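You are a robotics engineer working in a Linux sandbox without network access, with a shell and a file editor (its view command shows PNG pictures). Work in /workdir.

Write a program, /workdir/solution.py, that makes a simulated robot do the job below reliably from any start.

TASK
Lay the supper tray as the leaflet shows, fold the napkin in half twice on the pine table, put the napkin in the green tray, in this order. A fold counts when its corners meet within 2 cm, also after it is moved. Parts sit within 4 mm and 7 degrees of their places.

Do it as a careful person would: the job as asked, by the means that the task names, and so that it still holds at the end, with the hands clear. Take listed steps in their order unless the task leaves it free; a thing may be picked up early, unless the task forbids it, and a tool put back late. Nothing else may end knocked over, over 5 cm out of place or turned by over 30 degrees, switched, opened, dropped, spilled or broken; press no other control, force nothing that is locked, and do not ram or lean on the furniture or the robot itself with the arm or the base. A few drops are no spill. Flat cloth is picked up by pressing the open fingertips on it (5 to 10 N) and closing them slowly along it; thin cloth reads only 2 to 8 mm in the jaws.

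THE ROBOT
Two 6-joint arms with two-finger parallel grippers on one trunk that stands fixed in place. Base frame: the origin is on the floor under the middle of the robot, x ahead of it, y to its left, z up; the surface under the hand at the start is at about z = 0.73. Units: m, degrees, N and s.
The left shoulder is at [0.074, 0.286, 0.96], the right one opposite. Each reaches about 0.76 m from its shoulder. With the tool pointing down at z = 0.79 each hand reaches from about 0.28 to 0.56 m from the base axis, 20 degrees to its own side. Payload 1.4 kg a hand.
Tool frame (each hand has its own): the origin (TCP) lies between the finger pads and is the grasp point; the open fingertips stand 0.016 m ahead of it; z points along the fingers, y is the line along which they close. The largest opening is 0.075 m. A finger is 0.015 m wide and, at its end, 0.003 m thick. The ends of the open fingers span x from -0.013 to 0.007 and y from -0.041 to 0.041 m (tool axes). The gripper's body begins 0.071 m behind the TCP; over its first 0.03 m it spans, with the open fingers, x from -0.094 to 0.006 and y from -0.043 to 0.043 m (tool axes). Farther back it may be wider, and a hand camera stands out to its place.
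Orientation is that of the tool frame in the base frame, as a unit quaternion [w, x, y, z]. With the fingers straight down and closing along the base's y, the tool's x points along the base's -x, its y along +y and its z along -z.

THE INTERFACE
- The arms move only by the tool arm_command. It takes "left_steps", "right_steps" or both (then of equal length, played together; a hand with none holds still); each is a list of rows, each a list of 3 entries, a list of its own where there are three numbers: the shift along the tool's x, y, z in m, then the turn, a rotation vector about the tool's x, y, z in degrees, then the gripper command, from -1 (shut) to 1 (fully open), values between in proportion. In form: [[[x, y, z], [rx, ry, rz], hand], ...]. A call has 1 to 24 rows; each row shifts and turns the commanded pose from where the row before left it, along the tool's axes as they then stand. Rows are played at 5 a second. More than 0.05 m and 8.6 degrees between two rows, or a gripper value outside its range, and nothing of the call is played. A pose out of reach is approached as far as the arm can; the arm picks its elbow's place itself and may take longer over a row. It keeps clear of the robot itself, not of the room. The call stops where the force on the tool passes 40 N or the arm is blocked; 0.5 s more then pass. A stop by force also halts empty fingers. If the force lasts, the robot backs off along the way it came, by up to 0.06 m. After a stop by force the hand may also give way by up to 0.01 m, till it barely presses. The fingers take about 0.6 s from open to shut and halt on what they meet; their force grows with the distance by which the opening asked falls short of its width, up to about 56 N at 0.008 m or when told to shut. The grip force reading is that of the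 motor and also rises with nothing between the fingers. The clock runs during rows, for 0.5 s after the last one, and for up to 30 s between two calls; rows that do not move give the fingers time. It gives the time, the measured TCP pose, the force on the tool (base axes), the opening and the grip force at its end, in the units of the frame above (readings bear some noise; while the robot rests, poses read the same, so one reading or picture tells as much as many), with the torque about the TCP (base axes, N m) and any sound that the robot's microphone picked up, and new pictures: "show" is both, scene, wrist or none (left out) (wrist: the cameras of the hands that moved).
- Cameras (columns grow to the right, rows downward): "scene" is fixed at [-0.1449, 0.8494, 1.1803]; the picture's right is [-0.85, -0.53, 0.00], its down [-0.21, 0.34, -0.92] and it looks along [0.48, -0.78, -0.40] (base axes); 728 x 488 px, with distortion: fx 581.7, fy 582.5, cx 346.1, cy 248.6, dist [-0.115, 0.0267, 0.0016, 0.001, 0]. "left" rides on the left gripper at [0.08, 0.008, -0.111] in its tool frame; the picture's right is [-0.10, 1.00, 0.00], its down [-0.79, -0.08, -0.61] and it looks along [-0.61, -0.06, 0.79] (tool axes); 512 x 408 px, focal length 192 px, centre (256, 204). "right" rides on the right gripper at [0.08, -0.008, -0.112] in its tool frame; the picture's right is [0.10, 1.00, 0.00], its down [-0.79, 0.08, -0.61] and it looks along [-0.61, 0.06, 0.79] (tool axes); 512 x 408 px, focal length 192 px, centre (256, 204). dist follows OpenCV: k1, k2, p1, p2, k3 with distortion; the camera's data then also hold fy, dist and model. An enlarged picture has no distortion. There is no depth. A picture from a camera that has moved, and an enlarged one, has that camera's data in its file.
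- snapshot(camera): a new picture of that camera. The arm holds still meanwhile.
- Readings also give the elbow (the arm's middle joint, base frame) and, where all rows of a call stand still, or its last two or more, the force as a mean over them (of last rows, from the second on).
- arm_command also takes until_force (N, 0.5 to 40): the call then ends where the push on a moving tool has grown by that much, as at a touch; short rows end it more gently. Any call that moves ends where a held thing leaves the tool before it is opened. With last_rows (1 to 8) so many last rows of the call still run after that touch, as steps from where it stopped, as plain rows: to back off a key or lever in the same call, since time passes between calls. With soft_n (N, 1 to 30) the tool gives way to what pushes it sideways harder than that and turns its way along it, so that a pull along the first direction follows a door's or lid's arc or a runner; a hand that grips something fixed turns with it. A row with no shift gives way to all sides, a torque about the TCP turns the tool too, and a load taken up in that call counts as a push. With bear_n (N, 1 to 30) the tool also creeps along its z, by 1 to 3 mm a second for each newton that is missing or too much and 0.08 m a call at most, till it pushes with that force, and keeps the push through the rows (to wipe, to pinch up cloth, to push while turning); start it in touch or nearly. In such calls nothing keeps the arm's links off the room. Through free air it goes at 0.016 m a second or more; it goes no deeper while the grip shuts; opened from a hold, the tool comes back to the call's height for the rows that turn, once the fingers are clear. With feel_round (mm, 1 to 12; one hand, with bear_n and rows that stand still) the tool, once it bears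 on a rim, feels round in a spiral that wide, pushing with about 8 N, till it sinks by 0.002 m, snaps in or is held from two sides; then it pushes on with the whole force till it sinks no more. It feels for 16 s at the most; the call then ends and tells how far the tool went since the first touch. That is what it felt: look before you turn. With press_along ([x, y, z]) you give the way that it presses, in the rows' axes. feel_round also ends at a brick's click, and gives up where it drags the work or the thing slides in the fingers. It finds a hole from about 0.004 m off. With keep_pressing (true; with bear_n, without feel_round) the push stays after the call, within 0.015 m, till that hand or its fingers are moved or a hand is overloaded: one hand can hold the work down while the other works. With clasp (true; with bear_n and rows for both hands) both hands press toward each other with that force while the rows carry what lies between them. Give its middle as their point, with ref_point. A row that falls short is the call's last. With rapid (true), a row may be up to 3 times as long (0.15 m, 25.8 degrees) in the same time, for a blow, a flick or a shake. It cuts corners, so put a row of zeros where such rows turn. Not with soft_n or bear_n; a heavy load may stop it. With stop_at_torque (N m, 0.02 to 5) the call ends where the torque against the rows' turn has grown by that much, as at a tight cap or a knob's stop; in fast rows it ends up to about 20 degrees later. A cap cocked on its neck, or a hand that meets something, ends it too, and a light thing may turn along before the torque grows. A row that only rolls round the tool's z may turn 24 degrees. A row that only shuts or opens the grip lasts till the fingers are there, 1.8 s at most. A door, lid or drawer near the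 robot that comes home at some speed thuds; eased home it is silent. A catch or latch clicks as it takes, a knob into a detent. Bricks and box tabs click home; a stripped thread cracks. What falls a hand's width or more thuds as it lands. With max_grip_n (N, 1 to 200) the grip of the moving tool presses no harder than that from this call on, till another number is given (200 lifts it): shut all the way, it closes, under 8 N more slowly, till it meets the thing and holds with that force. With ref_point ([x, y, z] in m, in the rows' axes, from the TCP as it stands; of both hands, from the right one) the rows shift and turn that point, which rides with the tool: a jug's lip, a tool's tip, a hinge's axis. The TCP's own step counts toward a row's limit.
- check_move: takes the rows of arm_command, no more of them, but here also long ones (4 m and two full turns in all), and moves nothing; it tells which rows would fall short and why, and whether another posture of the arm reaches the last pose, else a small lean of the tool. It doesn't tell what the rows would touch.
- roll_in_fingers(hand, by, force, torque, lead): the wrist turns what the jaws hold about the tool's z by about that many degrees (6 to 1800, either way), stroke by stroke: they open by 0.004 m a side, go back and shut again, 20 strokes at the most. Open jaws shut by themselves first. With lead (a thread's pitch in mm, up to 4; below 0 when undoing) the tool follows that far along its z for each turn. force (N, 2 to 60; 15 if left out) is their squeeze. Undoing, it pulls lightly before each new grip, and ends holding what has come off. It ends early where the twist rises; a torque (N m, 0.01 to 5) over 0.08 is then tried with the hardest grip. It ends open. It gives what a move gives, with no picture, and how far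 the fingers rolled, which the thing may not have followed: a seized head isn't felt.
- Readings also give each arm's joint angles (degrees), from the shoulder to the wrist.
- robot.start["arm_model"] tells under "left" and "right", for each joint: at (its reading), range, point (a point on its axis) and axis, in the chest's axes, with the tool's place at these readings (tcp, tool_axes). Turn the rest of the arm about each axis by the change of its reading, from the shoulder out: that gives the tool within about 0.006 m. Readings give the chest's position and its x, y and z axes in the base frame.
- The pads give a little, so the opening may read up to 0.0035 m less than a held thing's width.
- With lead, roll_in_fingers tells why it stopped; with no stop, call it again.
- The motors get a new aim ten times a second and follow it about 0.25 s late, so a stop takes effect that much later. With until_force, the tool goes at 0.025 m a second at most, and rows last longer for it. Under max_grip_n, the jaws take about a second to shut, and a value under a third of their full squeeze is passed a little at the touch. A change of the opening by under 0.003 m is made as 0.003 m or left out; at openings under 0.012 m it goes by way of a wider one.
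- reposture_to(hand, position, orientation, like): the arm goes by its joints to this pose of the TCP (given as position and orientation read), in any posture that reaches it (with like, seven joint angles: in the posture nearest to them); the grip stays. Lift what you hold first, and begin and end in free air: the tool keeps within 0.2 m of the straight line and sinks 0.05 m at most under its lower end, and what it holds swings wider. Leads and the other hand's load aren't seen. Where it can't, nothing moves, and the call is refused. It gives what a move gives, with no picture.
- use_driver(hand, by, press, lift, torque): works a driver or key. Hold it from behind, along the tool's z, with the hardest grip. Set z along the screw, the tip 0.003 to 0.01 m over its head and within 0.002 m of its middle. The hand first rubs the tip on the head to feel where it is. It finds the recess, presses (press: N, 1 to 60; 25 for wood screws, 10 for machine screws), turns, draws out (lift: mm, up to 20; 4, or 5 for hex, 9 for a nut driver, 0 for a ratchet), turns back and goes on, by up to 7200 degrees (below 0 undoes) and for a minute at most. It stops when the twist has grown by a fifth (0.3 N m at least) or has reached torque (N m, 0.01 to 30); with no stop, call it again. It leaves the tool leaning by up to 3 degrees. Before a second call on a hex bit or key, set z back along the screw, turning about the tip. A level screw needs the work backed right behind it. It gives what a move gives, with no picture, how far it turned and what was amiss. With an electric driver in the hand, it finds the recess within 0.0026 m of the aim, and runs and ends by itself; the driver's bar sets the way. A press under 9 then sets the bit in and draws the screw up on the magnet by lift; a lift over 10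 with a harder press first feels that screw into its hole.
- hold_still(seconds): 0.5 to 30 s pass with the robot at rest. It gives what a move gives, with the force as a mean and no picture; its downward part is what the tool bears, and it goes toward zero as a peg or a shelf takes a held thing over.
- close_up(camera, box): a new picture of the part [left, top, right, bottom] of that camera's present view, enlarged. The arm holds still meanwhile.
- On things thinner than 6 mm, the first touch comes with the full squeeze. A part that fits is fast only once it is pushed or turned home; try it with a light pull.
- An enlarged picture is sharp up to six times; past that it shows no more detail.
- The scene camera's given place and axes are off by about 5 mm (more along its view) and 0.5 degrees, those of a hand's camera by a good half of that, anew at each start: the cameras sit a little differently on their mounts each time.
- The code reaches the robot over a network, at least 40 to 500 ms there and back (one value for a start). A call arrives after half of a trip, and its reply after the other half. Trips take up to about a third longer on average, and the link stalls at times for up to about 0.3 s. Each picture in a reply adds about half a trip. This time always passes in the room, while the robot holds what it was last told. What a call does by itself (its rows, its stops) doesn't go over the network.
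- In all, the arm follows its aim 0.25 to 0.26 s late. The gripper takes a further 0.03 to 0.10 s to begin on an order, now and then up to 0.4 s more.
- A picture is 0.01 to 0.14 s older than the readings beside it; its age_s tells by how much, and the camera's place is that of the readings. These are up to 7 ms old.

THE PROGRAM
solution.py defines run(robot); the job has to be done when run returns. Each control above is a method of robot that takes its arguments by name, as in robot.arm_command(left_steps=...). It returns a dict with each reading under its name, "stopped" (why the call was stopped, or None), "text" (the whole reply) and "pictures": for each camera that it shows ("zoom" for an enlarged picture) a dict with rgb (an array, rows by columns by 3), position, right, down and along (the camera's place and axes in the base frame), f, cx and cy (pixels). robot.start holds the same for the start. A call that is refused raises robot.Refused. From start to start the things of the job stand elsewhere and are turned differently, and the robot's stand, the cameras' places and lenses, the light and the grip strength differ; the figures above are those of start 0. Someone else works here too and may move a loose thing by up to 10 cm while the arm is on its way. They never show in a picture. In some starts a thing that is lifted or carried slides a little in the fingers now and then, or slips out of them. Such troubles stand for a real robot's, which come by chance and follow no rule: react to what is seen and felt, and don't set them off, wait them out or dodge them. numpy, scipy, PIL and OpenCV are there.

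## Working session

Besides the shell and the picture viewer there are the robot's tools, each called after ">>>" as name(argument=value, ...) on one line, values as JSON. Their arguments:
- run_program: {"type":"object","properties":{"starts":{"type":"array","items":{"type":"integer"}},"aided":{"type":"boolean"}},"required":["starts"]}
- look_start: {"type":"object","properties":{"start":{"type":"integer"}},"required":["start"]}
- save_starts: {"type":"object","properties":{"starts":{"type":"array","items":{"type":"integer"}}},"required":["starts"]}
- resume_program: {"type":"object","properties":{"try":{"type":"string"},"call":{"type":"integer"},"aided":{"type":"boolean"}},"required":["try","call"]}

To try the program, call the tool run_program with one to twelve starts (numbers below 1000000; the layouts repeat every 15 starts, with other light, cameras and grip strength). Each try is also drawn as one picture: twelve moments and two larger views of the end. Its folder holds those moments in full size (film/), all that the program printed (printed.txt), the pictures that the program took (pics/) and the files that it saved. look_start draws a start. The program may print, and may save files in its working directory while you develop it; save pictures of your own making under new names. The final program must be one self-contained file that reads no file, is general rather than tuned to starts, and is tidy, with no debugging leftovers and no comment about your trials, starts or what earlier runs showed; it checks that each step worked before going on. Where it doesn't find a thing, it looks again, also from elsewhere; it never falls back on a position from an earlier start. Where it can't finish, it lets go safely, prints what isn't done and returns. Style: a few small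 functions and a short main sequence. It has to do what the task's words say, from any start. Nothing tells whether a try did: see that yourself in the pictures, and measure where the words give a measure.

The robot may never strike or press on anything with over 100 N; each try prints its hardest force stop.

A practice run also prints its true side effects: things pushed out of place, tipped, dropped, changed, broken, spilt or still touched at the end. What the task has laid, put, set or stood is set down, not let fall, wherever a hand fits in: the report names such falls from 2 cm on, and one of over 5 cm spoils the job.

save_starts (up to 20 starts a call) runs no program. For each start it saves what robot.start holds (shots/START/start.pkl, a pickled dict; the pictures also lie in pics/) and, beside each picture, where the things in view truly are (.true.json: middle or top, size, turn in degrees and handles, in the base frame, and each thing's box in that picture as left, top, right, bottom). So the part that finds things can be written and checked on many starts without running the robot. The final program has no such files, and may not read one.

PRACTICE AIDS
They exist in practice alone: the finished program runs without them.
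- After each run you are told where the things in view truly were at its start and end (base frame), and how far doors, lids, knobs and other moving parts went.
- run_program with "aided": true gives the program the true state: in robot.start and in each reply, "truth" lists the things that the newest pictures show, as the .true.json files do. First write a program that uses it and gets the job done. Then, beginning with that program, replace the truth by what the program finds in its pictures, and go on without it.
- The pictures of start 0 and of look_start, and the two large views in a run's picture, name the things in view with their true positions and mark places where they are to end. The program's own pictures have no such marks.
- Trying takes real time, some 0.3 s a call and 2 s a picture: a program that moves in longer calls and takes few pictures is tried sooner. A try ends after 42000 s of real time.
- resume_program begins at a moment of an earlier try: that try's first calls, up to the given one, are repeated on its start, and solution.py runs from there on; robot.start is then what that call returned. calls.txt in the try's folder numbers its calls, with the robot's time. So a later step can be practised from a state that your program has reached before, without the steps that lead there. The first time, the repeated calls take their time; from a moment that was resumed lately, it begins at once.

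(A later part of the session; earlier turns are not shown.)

View /workdir/dev/m1.jpg

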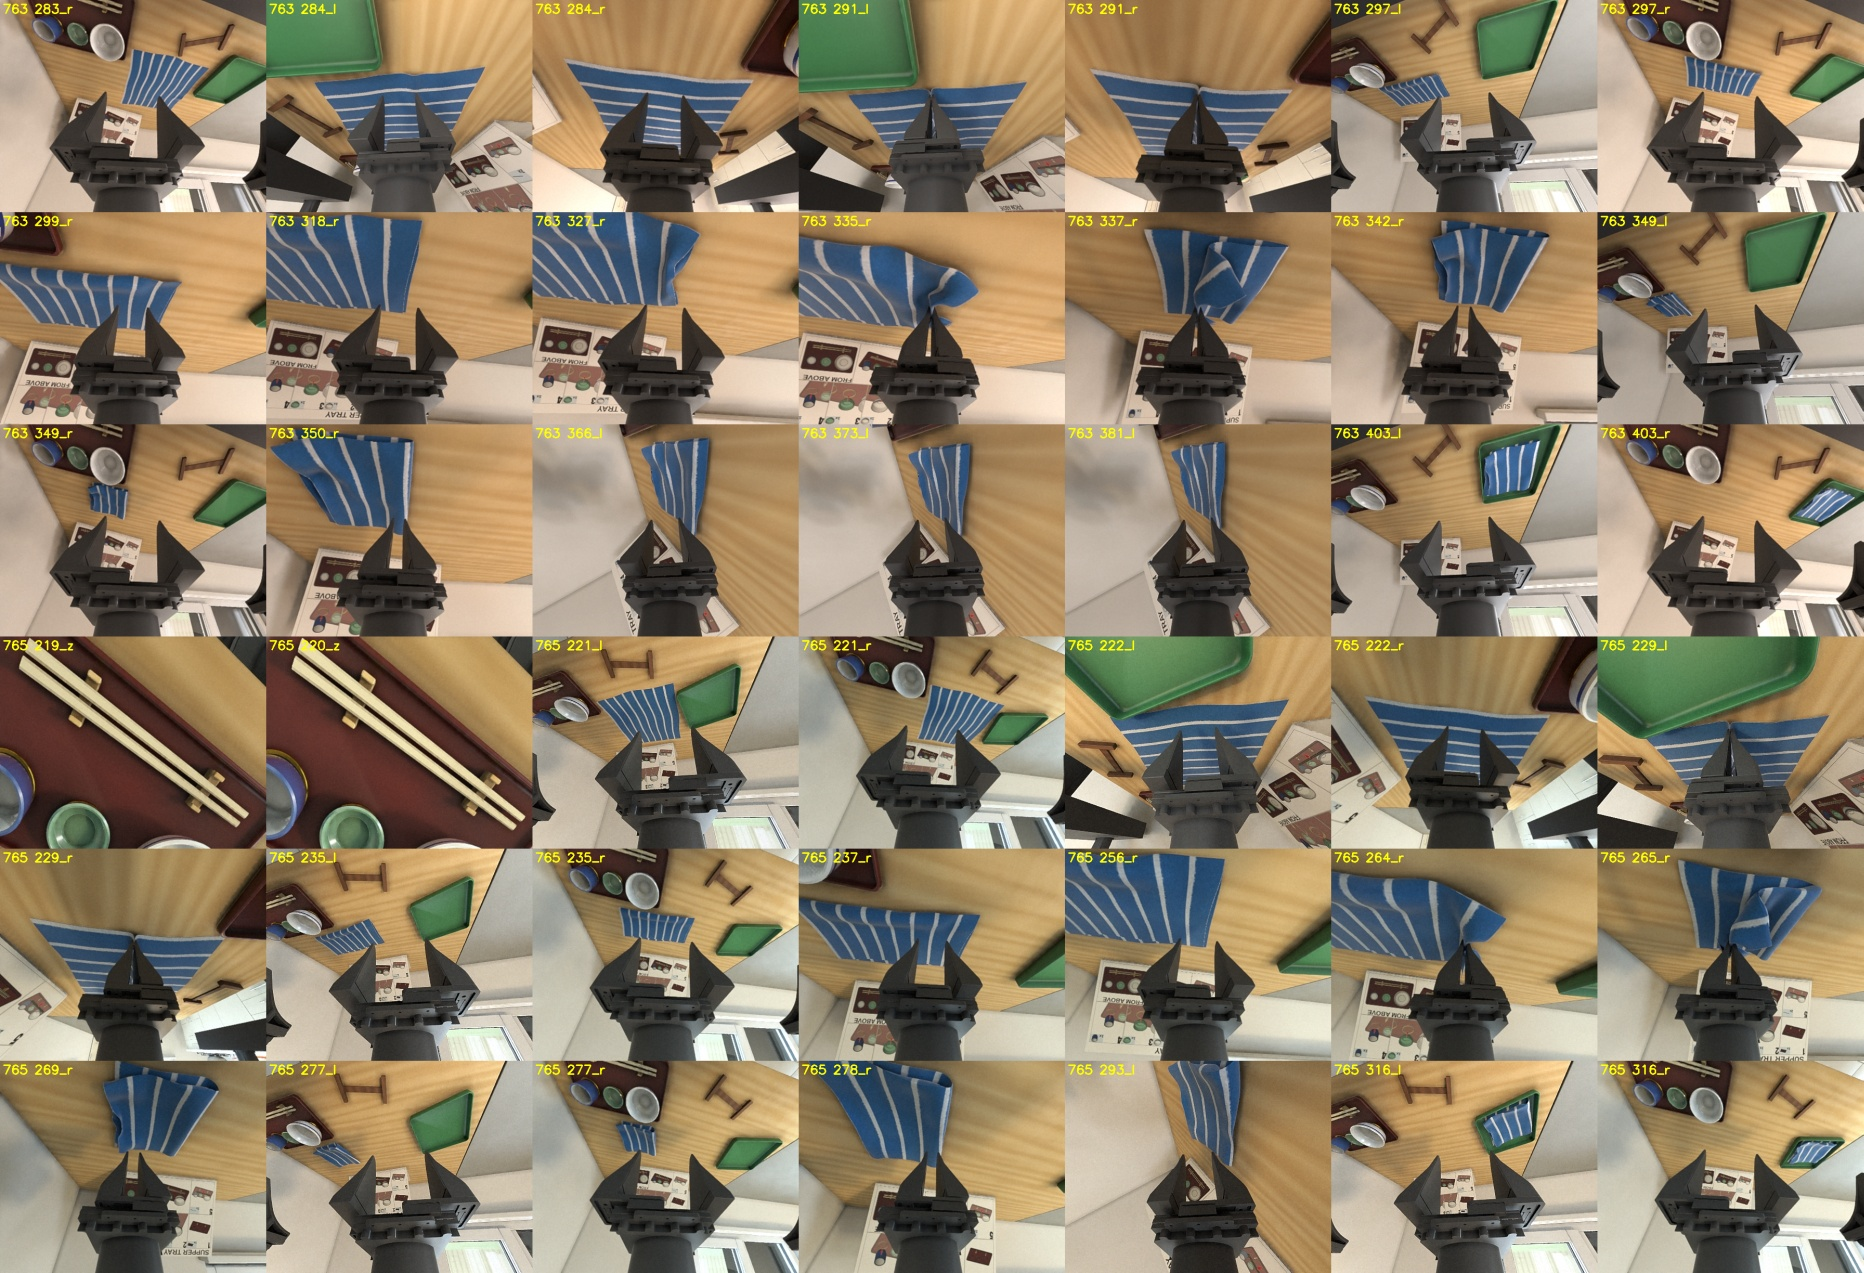

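>>> run_program(starts=[768,769,770,771,772,773,774,775,776,777,778,779])

```text
start 768: the program ran to its end; ended at 74 s after 55 calls; force stops 0; side effects: none; picture: runs/144_start768/film.png
truly, at the start (base frame, m): rice bowl middle [0.502, -0.192, 0.757], turned 67.0 degrees; relish dish middle [0.44, -0.312, 0.743], turned 60.0 degrees; tea cup middle [0.56, -0.415, 0.759], turned -74.0 degrees; long chopstick middle [0.233, 0.084, 0.747], turned 101.0 degrees; long chopstick middle [0.271, 0.092, 0.747], turned 101.0 degrees; napkin middle [0.417, 0.042, 0.732], its own corners [[0.544, -0.157, 0.731], [0.61, 0.159, 0.731], [0.3, 0.223, 0.751], [0.233, -0.076, 0.731]], 100% lying open; pine table top [0.548, -0.01, 0.73], turned 90.0 degrees; basket top [0.363, 0.327, 0.735], turned -92.0 degrees; chopstick stand middle [0.252, 0.088, 0.736], turned -79.0 degrees; supper tray middle [0.283, -0.285, 0.742], turned -90.0 degrees; green tray middle [0.363, 0.327, 0.745], turned -92.0 degrees
truly, at the end (base frame, m): rice bowl middle [0.351, -0.197, 0.77], turned 67.0 degrees; relish dish middle [0.44, -0.312, 0.743], turned 60.0 degrees; tea cup middle [0.56, -0.415, 0.759], turned -74.0 degrees; long chopstick middle [0.233, 0.084, 0.747], turned 101.0 degrees; long chopstick middle [0.271, 0.092, 0.747], turned 101.0 degrees; napkin middle [0.417, 0.042, 0.732], its own corners [[0.544, -0.157, 0.731], [0.61, 0.159, 0.731], [0.3, 0.223, 0.751], [0.233, -0.076, 0.731]], 100% lying open; pine table top [0.548, -0.01, 0.73], turned 90.0 degrees; basket top [0.363, 0.327, 0.735], turned -92.0 degrees; supper tray middle [0.283, -0.285, 0.742], turned -90.0 degrees; green tray middle [0.363, 0.327, 0.745], turned -92.0 degrees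; chopstick stand middle [0.252, 0.088, 0.736], turned -79.0 degrees
Trying the rice bowl again: a move was stopped: stopped in row 9 (right hand): the held thing left the tool; the commanded pose is now the measured one
Not done: laying the tray, the first fold, the second fold, putting the napkin in the green tray (the rice bowl was not found)

start 769: the program ran to its end; ended at 543 s after 363 calls; force stops 0; side effects: none; picture: runs/144_start769/film.png
truly, at the start (base frame, m): rice bowl middle [0.593, -0.245, 0.757], turned -170.0 degrees; relish dish middle [0.555, -0.375, 0.743], turned 107.0 degrees; tea cup middle [0.656, -0.368, 0.759], turned 129.0 degrees; long chopstick middle [0.318, -0.061, 0.747], turned 112.0 degrees; long chopstick middle [0.354, -0.047, 0.747], turned 112.0 degrees; napkin middle [0.572, -0.002, 0.731], its own corners [[0.726, -0.18, 0.731], [0.748, 0.142, 0.731], [0.426, 0.169, 0.735], [0.405, -0.153, 0.731]], 100% lying open; pine table top [0.648, -0.06, 0.73], turned 90.0 degrees; basket top [0.424, 0.273, 0.735], turned -80.0 degrees; supper tray middle [0.383, -0.335, 0.742], turned -90.0 degrees; chopstick stand middle [0.336, -0.054, 0.736], turned -68.0 degrees; green tray middle [0.424, 0.273, 0.745], turned -80.0 degrees
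truly, at the end (base frame, m): rice bowl middle [0.406, -0.257, 0.762], turned -166.0 degrees; relish dish middle [0.415, -0.354, 0.748], turned 108.0 degrees; tea cup middle [0.411, -0.428, 0.764], turned 115.0 degrees; long chopstick middle [0.323, -0.335, 0.753], turned 90.0 degrees; long chopstick middle [0.332, -0.336, 0.753], turned 90.0 degrees; napkin middle [0.416, 0.266, 0.739], its own corners [[0.505, 0.204, 0.736], [0.514, 0.209, 0.737], [0.51, 0.22, 0.742], [0.496, 0.207, 0.736]], 28% lying open; pine table top [0.648, -0.06, 0.73], turned 90.0 degrees; basket top [0.426, 0.27, 0.735], turned -79.0 degrees; chopstick stand middle [0.336, -0.054, 0.736], turned -68.0 degrees; supper tray middle [0.383, -0.335, 0.742], turned -90.0 degrees; green tray middle [0.426, 0.27, 0.745], turned -79.0 degrees
Trying again: a move was stopped: stopped in row 1 (left hand): the held thing left the tool; the commanded pose is now the measured one

start 770: the program ran to its end; ended at 366 s after 285 calls; force stops 0; side effects: none; picture: runs/144_start770/film.png
truly, at the start (base frame, m): rice bowl middle [0.552, -0.182, 0.757], turned -3.0 degrees; relish dish middle [0.693, -0.255, 0.743], turned -23.0 degrees; tea cup middle [0.69, -0.398, 0.759], turned 164.0 degrees; long chopstick middle [0.317, 0.026, 0.747], turned 75.0 degrees; long chopstick middle [0.354, 0.016, 0.747], turned 75.0 degrees; napkin middle [0.565, 0.021, 0.73], its own corners [[0.735, -0.143, 0.731], [0.727, 0.179, 0.731], [0.404, 0.178, 0.731], [0.412, -0.144, 0.731]], 100% lying open; pine table top [0.648, -0.01, 0.73], turned 90.0 degrees; basket top [0.406, 0.296, 0.735], turned -75.0 degrees; chopstick stand middle [0.335, 0.021, 0.736], turned -105.0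 degrees; green tray middle [0.406, 0.296, 0.745], turned -75.0 degrees; supper tray middle [0.383, -0.285, 0.742], turned -90.0 degrees
truly, at the end (base frame, m): rice bowl middle [0.406, -0.207, 0.762], turned 0.0 degrees; relish dish middle [0.413, -0.305, 0.748], turned 37.0 degrees; tea cup middle [0.413, -0.379, 0.764], turned 149.0 degrees; long chopstick middle [0.332, -0.285, 0.753], turned 90.0 degrees; long chopstick middle [0.323, -0.285, 0.753], turned 90.0 degrees; napkin middle [0.402, 0.296, 0.738], its own corners [[0.496, 0.23, 0.736], [0.494, 0.233, 0.737], [0.49, 0.244, 0.739], [0.49, 0.239, 0.736]], 27% lying open; pine table top [0.648, -0.01, 0.73], turned 90.0 degrees; basket top [0.406, 0.296, 0.735], turned -75.0 degrees; chopstick stand middle [0.335, 0.021, 0.736], turned -105.0 degrees; supper tray middle [0.383, -0.285, 0.742], turned -90.0 degrees; green tray middle [0.406, 0.296, 0.745], turned -75.0 degrees

start 771: the program ran to its end; ended at 412 s after 305 calls; force stops 0; side effects: none; picture: runs/144_start771/film.png
truly, at the start (base frame, m): rice bowl middle [0.517, -0.218, 0.757], turned -164.0 degrees; relish dish middle [0.717, -0.376, 0.743], turned 162.0 degrees; tea cup middle [0.495, -0.363, 0.759], turned 15.0 degrees; long chopstick middle [0.286, -0.032, 0.747], turned 96.0 degrees; long chopstick middle [0.324, -0.028, 0.747], turned 96.0 degrees; napkin middle [0.481, -0.026, 0.74], its own corners [[0.608, -0.142, 0.731], [0.602, 0.091, 0.731], [0.378, 0.108, 0.731], [0.386, -0.133, 0.731]], 55% lying open; pine table top [0.598, -0.06, 0.73], turned 90.0 degrees; basket top [0.439, 0.25, 0.735], turned -102.0 degrees; chopstick stand middle [0.305, -0.03, 0.736], turned -84.0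 degrees; supper tray middle [0.333, -0.335, 0.742], turned -90.0 degrees; green tray middle [0.439, 0.25, 0.745], turned -102.0 degrees
truly, at the end (base frame, m): rice bowl middle [0.354, -0.257, 0.762], turned -162.0 degrees; relish dish middle [0.363, -0.351, 0.748], turned -153.0 degrees; tea cup middle [0.365, -0.429, 0.764], turned 16.0 degrees; long chopstick middle [0.273, -0.335, 0.753], turned 89.0 degrees; long chopstick middle [0.285, -0.335, 0.753], turned 90.0 degrees; napkin middle [0.44, 0.262, 0.739], its own corners [[0.501, 0.17, 0.737], [0.504, 0.173, 0.737], [0.504, 0.18, 0.738], [0.499, 0.177, 0.736]], 27% lying open; pine table top [0.598, -0.06, 0.73], turned 90.0 degrees; basket top [0.439, 0.25, 0.735], turned -102.0 degrees; chopstick stand middle [0.305, -0.03, 0.736], turned -84.0 degrees; supper tray middle [0.333, -0.335, 0.742], turned -90.0 degrees; green tray middle [0.439, 0.25, 0.745], turned -102.0 degrees
Trying the first fold again: the napkin is rucked

start 772: the program ran to its end; ended at 520 s after 303 calls; force stops 0; side effects: none; picture: runs/144_start772/film.png
truly, at the start (base frame, m): rice bowl middle [0.62, -0.2, 0.757], turned -170.0 degrees; relish dish middle [0.544, -0.357, 0.743], turned 109.0 degrees; tea cup middle [0.695, -0.385, 0.759], turned 22.0 degrees; long chopstick middle [0.29, 0.008, 0.747], turned 87.0 degrees; long chopstick middle [0.328, 0.005, 0.747], turned 87.0 degrees; napkin middle [0.507, 0.036, 0.731], its own corners [[0.673, -0.132, 0.731], [0.672, 0.191, 0.731], [0.351, 0.195, 0.735], [0.35, -0.124, 0.731]], 100% lying open; pine table top [0.648, -0.01, 0.73], turned 90.0 degrees; basket top [0.482, 0.301, 0.735], turned -89.0 degrees; supper tray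 middle [0.383, -0.285, 0.742], turned -90.0 degrees; chopstick stand middle [0.309, 0.006, 0.736], turned -93.0 degrees; green tray middle [0.482, 0.301, 0.745], turned -89.0 degrees
truly, at the end (base frame, m): rice bowl middle [0.404, -0.207, 0.762], turned -168.0 degrees; relish dish middle [0.412, -0.303, 0.748], turned 109.0 degrees; tea cup middle [0.414, -0.377, 0.764], turned 6.0 degrees; long chopstick middle [0.323, -0.285, 0.753], turned 90.0 degrees; long chopstick middle [0.332, -0.284, 0.753], turned 89.0 degrees; napkin middle [0.48, 0.312, 0.738], its own corners [[0.558, 0.229, 0.737], [0.559, 0.236, 0.738], [0.558, 0.244, 0.739], [0.553, 0.235, 0.736]], 27% lying open; pine table top [0.648, -0.01, 0.73], turned 90.0 degrees; basket top [0.482, 0.301, 0.735], turned -89.0 degrees; supper tray middle [0.383, -0.285, 0.742], turned -90.0 degrees; chopstick stand middle [0.309, 0.006, 0.736], turned -93.0 degrees; green tray middle [0.482, 0.301, 0.745], turned -89.0 degrees

start 773: the program ran to its end; ended at 388 s after 306 calls; force stops 0; side effects: none; picture: runs/144_start773/film.png
truly, at the start (base frame, m): rice bowl middle [0.533, -0.195, 0.757], turned -135.0 degrees; relish dish middle [0.445, -0.322, 0.743], turned 145.0 degrees; tea cup middle [0.55, -0.338, 0.759], turned -26.0 degrees; long chopstick middle [0.235, 0.055, 0.747], turned 88.0 degrees; long chopstick middle [0.273, 0.053, 0.747], turned 88.0 degrees; napkin middle [0.487, 0.024, 0.731], its own corners [[0.653, -0.145, 0.731], [0.654, 0.178, 0.731], [0.331, 0.186, 0.731], [0.33, -0.137, 0.731]], 100% lying open; pine table top [0.548, -0.01, 0.73], turned 90.0 degrees; basket top [0.354, 0.319, 0.735], turned -100.0 degrees; chopstick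 stand middle [0.254, 0.054, 0.736], turned -92.0 degrees; supper tray middle [0.283, -0.285, 0.742], turned -90.0 degrees; green tray middle [0.354, 0.319, 0.745], turned -100.0 degrees
truly, at the end (base frame, m): rice bowl middle [0.305, -0.205, 0.762], turned -137.0 degrees; relish dish middle [0.314, -0.302, 0.748], turned 145.0 degrees; tea cup middle [0.313, -0.38, 0.764], turned -25.0 degrees; long chopstick middle [0.223, -0.286, 0.753], turned 90.0 degrees; long chopstick middle [0.232, -0.286, 0.753], turned 90.0 degrees; napkin middle [0.356, 0.322, 0.738], its own corners [[0.422, 0.227, 0.736], [0.418, 0.23, 0.737], [0.418, 0.241, 0.739], [0.42, 0.24, 0.736]], 27% lying open; pine table top [0.548, -0.01, 0.73], turned 90.0 degrees; basket top [0.354, 0.319, 0.735], turned -100.0 degrees; chopstick stand middle [0.254, 0.054, 0.736], turned -92.0 degrees; supper tray middle [0.283, -0.285, 0.742], turned -90.0 degrees; green tray middle [0.354, 0.319, 0.745], turned -100.0 degrees
Trying the rice bowl again: a move was stopped: stopped in row 5 (right hand): the held thing left the tool; the commanded pose is now the measured one

start 774: the program ran to its end; ended at 398 s after 302 calls; force stops 0; side effects: none; picture: runs/144_start774/film.png
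truly, at the start (base frame, m): rice bowl middle [0.616, -0.17, 0.757], turned 131.0 degrees; relish dish middle [0.693, -0.307, 0.743], turned 80.0 degrees; tea cup middle [0.561, -0.358, 0.759], turned -165.0 degrees; long chopstick middle [0.319, 0.01, 0.747], turned 93.0 degrees; long chopstick middle [0.357, 0.012, 0.747], turned 93.0 degrees; napkin middle [0.54, 0.046, 0.732], its own corners [[0.688, -0.137, 0.731], [0.719, 0.184, 0.731], [0.404, 0.191, 0.768], [0.368, -0.093, 0.734]], 100% lying open; pine table top [0.648, -0.01, 0.73], turned 90.0 degrees; basket top [0.452, 0.296, 0.735], turned -90.0 degrees; supper tray middle [0.383, -0.285, 0.742], turned -90.0 degrees; chopstick stand middle [0.338, 0.011, 0.736], turned -87.0 degrees; green tray middle [0.452, 0.296, 0.745], turned -90.0 degrees
truly, at the end (base frame, m): rice bowl middle [0.406, -0.208, 0.762], turned 135.0 degrees; relish dish middle [0.413, -0.304, 0.748], turned 170.0 degrees; tea cup middle [0.414, -0.379, 0.764], turned -164.0 degrees; long chopstick middle [0.323, -0.286, 0.753], turned 90.0 degrees; long chopstick middle [0.332, -0.286, 0.753], turned 90.0 degrees; napkin middle [0.448, 0.304, 0.738], its own corners [[0.526, 0.219, 0.736], [0.523, 0.223, 0.738], [0.52, 0.232, 0.739], [0.521, 0.228, 0.736]], 27% lying open; pine table top [0.648, -0.01, 0.73], turned 90.0 degrees; basket top [0.452, 0.296, 0.735], turned -90.0 degrees; chopstick stand middle [0.338, 0.011, 0.736], turned -87.0 degrees; supper tray middle [0.383, -0.285, 0.742], turned -90.0 degrees; green tray middle [0.452, 0.296, 0.745], turned -90.0 degrees

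start 775: the program ran to its end; ended at 387 s after 290 calls; force stops 0; side effects: none; picture: runs/144_start775/film.png
truly, at the start (base frame, m): rice bowl middle [0.601, -0.277, 0.757], turned 127.0 degrees; relish dish middle [0.547, -0.458, 0.743], turned 118.0 degrees; tea cup middle [0.65, -0.457, 0.759], turned 7.0 degrees; long chopstick middle [0.338, -0.084, 0.747], turned 94.0 degrees; long chopstick middle [0.376, -0.081, 0.747], turned 94.0 degrees; napkin middle [0.521, -0.045, 0.735], its own corners [[0.669, -0.227, 0.731], [0.698, 0.095, 0.731], [0.385, 0.123, 0.751], [0.356, -0.188, 0.741]], 100% lying open; pine table top [0.648, -0.11, 0.73], turned 90.0 degrees; basket top [0.413, 0.197, 0.735], turned -92.0 degrees; chopstick stand middle [0.357, -0.082, 0.736], turned -86.0 degrees; supper tray middle [0.383, -0.385, 0.742], turned -90.0 degrees; green tray middle [0.413, 0.197, 0.745], turned -92.0 degrees
truly, at the end (base frame, m): rice bowl middle [0.405, -0.308, 0.762], turned 130.0 degrees; relish dish middle [0.412, -0.402, 0.748], turned 103.0 degrees; tea cup middle [0.412, -0.48, 0.764], turned -8.0 degrees; long chopstick middle [0.322, -0.385, 0.753], turned 90.0 degrees; long chopstick middle [0.332, -0.385, 0.753], turned 90.0 degrees; napkin middle [0.41, 0.198, 0.738], its own corners [[0.487, 0.116, 0.736], [0.485, 0.117, 0.737], [0.487, 0.129, 0.738], [0.484, 0.126, 0.736]], 27% lying open; pine table top [0.648, -0.11, 0.73], turned 90.0 degrees; basket top [0.413, 0.197, 0.735], turned -92.0 degrees; chopstick stand middle [0.357, -0.082, 0.736], turned -86.0 degrees; green tray middle [0.413, 0.197, 0.745], turned -92.0 degrees; supper tray middle [0.383, -0.385, 0.742], turned -90.0 degrees

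start 776: the program ran to its end; ended at 426 s after 298 calls; force stops 0; side effects: none; picture: runs/144_start776/film.png
truly, at the start (base frame, m): rice bowl middle [0.57, -0.18, 0.757], turned -69.0 degrees; relish dish middle [0.514, -0.416, 0.743], turned 4.0 degrees; tea cup middle [0.516, -0.33, 0.759], turned -162.0 degrees; long chopstick middle [0.223, 0.01, 0.747], turned 101.0 degrees; long chopstick middle [0.26, 0.017, 0.747], turned 101.0 degrees; napkin middle [0.452, 0.048, 0.73], its own corners [[0.608, -0.129, 0.731], [0.627, 0.193, 0.731], [0.305, 0.218, 0.731], [0.286, -0.104, 0.731]], 100% lying open; pine table top [0.548, -0.01, 0.73], turned 90.0 degrees; basket top [0.296, 0.334, 0.735], turned -92.0 degrees; chopstick stand middle [0.242, 0.013, 0.736], turned -79.0 degrees; supper tray middle [0.283, -0.285, 0.742], turned -90.0 degrees; green tray middle [0.296, 0.334, 0.745], turned -92.0 degrees
truly, at the end (base frame, m): rice bowl middle [0.306, -0.207, 0.762], turned -69.0 degrees; relish dish middle [0.313, -0.303, 0.748], turned -71.0 degrees; tea cup middle [0.313, -0.378, 0.764], turned -162.0 degrees; long chopstick middle [0.224, -0.286, 0.753], turned 90.0 degrees; long chopstick middle [0.234, -0.287, 0.753], turned 90.0 degrees; napkin middle [0.288, 0.334, 0.738], its own corners [[0.369, 0.252, 0.736], [0.367, 0.255, 0.737], [0.363, 0.265, 0.739], [0.366, 0.264, 0.736]], 27% lying open; pine table top [0.548, -0.01, 0.73], turned 90.0 degrees; basket top [0.296, 0.334, 0.735], turned -92.0 degrees; chopstick stand middle [0.242, 0.013, 0.736], turned -79.0 degrees; green tray middle [0.296, 0.334, 0.745], turned -92.0 degrees; supper tray middle [0.283, -0.285, 0.742], turned -90.0 degrees

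start 777: the program ran to its end; ended at 521 s after 313 calls; force stops 0; side effects: none; picture: runs/144_start777/film.png
truly, at the start (base frame, m): rice bowl middle [0.494, -0.279, 0.757], turned 98.0 degrees; relish dish middle [0.625, -0.34, 0.743], turned -23.0 degrees; tea cup middle [0.429, -0.463, 0.759], turned -127.0 degrees; long chopstick middle [0.204, -0.093, 0.747], turned 101.0 degrees; long chopstick middle [0.241, -0.086, 0.747], turned 101.0 degrees; napkin middle [0.46, -0.045, 0.733], its own corners [[0.608, -0.227, 0.731], [0.638, 0.094, 0.731], [0.33, 0.125, 0.761], [0.288, -0.188, 0.731]], 100% lying open; pine table top [0.548, -0.11, 0.73], turned 90.0 degrees; basket top [0.413, 0.203, 0.735], turned -70.0 degrees; chopstick stand middle [0.222, -0.09, 0.736], turned -79.0 degrees; supper tray middle [0.283, -0.385, 0.742], turned -90.0 degrees; green tray middle [0.413, 0.203, 0.745], turned -70.0 degrees
truly, at the end (base frame, m): rice bowl middle [0.304, -0.307, 0.762], turned 98.0 degrees; relish dish middle [0.311, -0.403, 0.748], turned -83.0 degrees; tea cup middle [0.314, -0.478, 0.764], turned -128.0 degrees; long chopstick middle [0.22, -0.384, 0.753], turned 90.0 degrees; long chopstick middle [0.232, -0.384, 0.753], turned 90.0 degrees; napkin middle [0.41, 0.205, 0.738], its own corners [[0.513, 0.159, 0.736], [0.516, 0.166, 0.737], [0.508, 0.173, 0.739], [0.505, 0.167, 0.736]], 28% lying open; pine table top [0.548, -0.11, 0.73], turned 90.0 degrees; basket top [0.413, 0.203, 0.735], turned -70.0 degrees; supper tray middle [0.283, -0.385, 0.742], turned -90.0 degrees; chopstick stand middle [0.222, -0.09, 0.736], turned -79.0 degrees; green tray middle [0.413, 0.203, 0.745], turned -70.0 degrees

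start 778: the program ran to its end; ended at 370 s after 338 calls; force stops 0; side effects: none; picture: runs/144_start778/film.png
truly, at the start (base frame, m): rice bowl middle [0.527, -0.175, 0.757], turned 95.0 degrees; relish dish middle [0.569, -0.304, 0.743], turned 71.0 degrees; tea cup middle [0.519, -0.417, 0.759], turned -30.0 degrees; long chopstick middle [0.225, 0.083, 0.747], turned 114.0 degrees; long chopstick middle [0.26, 0.098, 0.747], turned 114.0 degrees; napkin middle [0.453, 0.034, 0.731], its own corners [[0.646, -0.102, 0.731], [0.589, 0.216, 0.731], [0.271, 0.164, 0.731], [0.328, -0.147, 0.741]], 100% lying open; pine table top [0.548, -0.01, 0.73], turned 90.0 degrees; basket top [0.353, 0.321, 0.735], turned -91.0 degrees; chopstick stand middle [0.242, 0.091, 0.736], turned -66.0 degrees; supper tray middle [0.283, -0.285, 0.742], turned -90.0 degrees; green tray middle [0.353, 0.321, 0.745], turned -91.0 degrees
truly, at the end (base frame, m): rice bowl middle [0.306, -0.208, 0.762], turned 96.0 degrees; relish dish middle [0.314, -0.302, 0.748], turned 86.0 degrees; tea cup middle [0.312, -0.378, 0.764], turned -30.0 degrees; long chopstick middle [0.223, -0.284, 0.753], turned 90.0 degrees; long chopstick middle [0.232, -0.286, 0.753], turned 90.0 degrees; napkin middle [0.35, 0.324, 0.738], its own corners [[0.432, 0.246, 0.737], [0.435, 0.252, 0.737], [0.43, 0.259, 0.738], [0.426, 0.255, 0.736]], 27% lying open; pine table top [0.548, -0.01, 0.73], turned 90.0 degrees; basket top [0.353, 0.321, 0.735], turned -91.0 degrees; chopstick stand middle [0.242, 0.091, 0.736], turned -66.0 degrees; supper tray middle [0.283, -0.285, 0.742], turned -90.0 degrees; green tray middle [0.353, 0.321, 0.745], turned -91.0 degrees

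start 779: the program ran to its end; ended at 386 s after 285 calls; force stops 0; side effects: none; picture: runs/144_start779/film.png
truly, at the start (base frame, m): rice bowl middle [0.632, -0.486, 0.757], turned 58.0 degrees; relish dish middle [0.623, -0.267, 0.743], turned 57.0 degrees; tea cup middle [0.487, -0.494, 0.759], turned -146.0 degrees; long chopstick middle [0.266, -0.039, 0.747], turned 115.0 degrees; long chopstick middle [0.301, -0.023, 0.747], turned 115.0 degrees; napkin middle [0.518, -0.054, 0.731], its own corners [[0.684, -0.222, 0.731], [0.684, 0.1, 0.731], [0.365, 0.099, 0.753], [0.362, -0.216, 0.731]], 100% lying open; pine table top [0.598, -0.11, 0.73], turned 90.0 degrees; basket top [0.373, 0.207, 0.735], turned -82.0 degrees; chopstick stand middle [0.284, -0.031, 0.736], turned -65.0 degrees; supper tray middle [0.333, -0.385, 0.742], turned -90.0 degrees; green tray middle [0.373, 0.207, 0.745], turned -82.0 degrees
truly, at the end (base frame, m): rice bowl middle [0.355, -0.308, 0.762], turned 68.0 degrees; relish dish middle [0.361, -0.403, 0.748], turned -18.0 degrees; tea cup middle [0.363, -0.48, 0.764], turned -161.0 degrees; long chopstick middle [0.271, -0.387, 0.753], turned 90.0 degrees; long chopstick middle [0.281, -0.386, 0.753], turned 90.0 degrees; napkin middle [0.367, 0.213, 0.738], its own corners [[0.453, 0.139, 0.737], [0.456, 0.146, 0.737], [0.451, 0.152, 0.739], [0.448, 0.146, 0.736]], 27% lying open; pine table top [0.598, -0.11, 0.73], turned 90.0 degrees; basket top [0.373, 0.207, 0.735], turned -82.0 degrees; chopstick stand middle [0.284, -0.031, 0.736], turned -65.0 degrees; supper tray middle [0.333, -0.385, 0.742], turned -90.0 degrees; green tray middle [0.373, 0.207, 0.745], turned -82.0 degrees
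```

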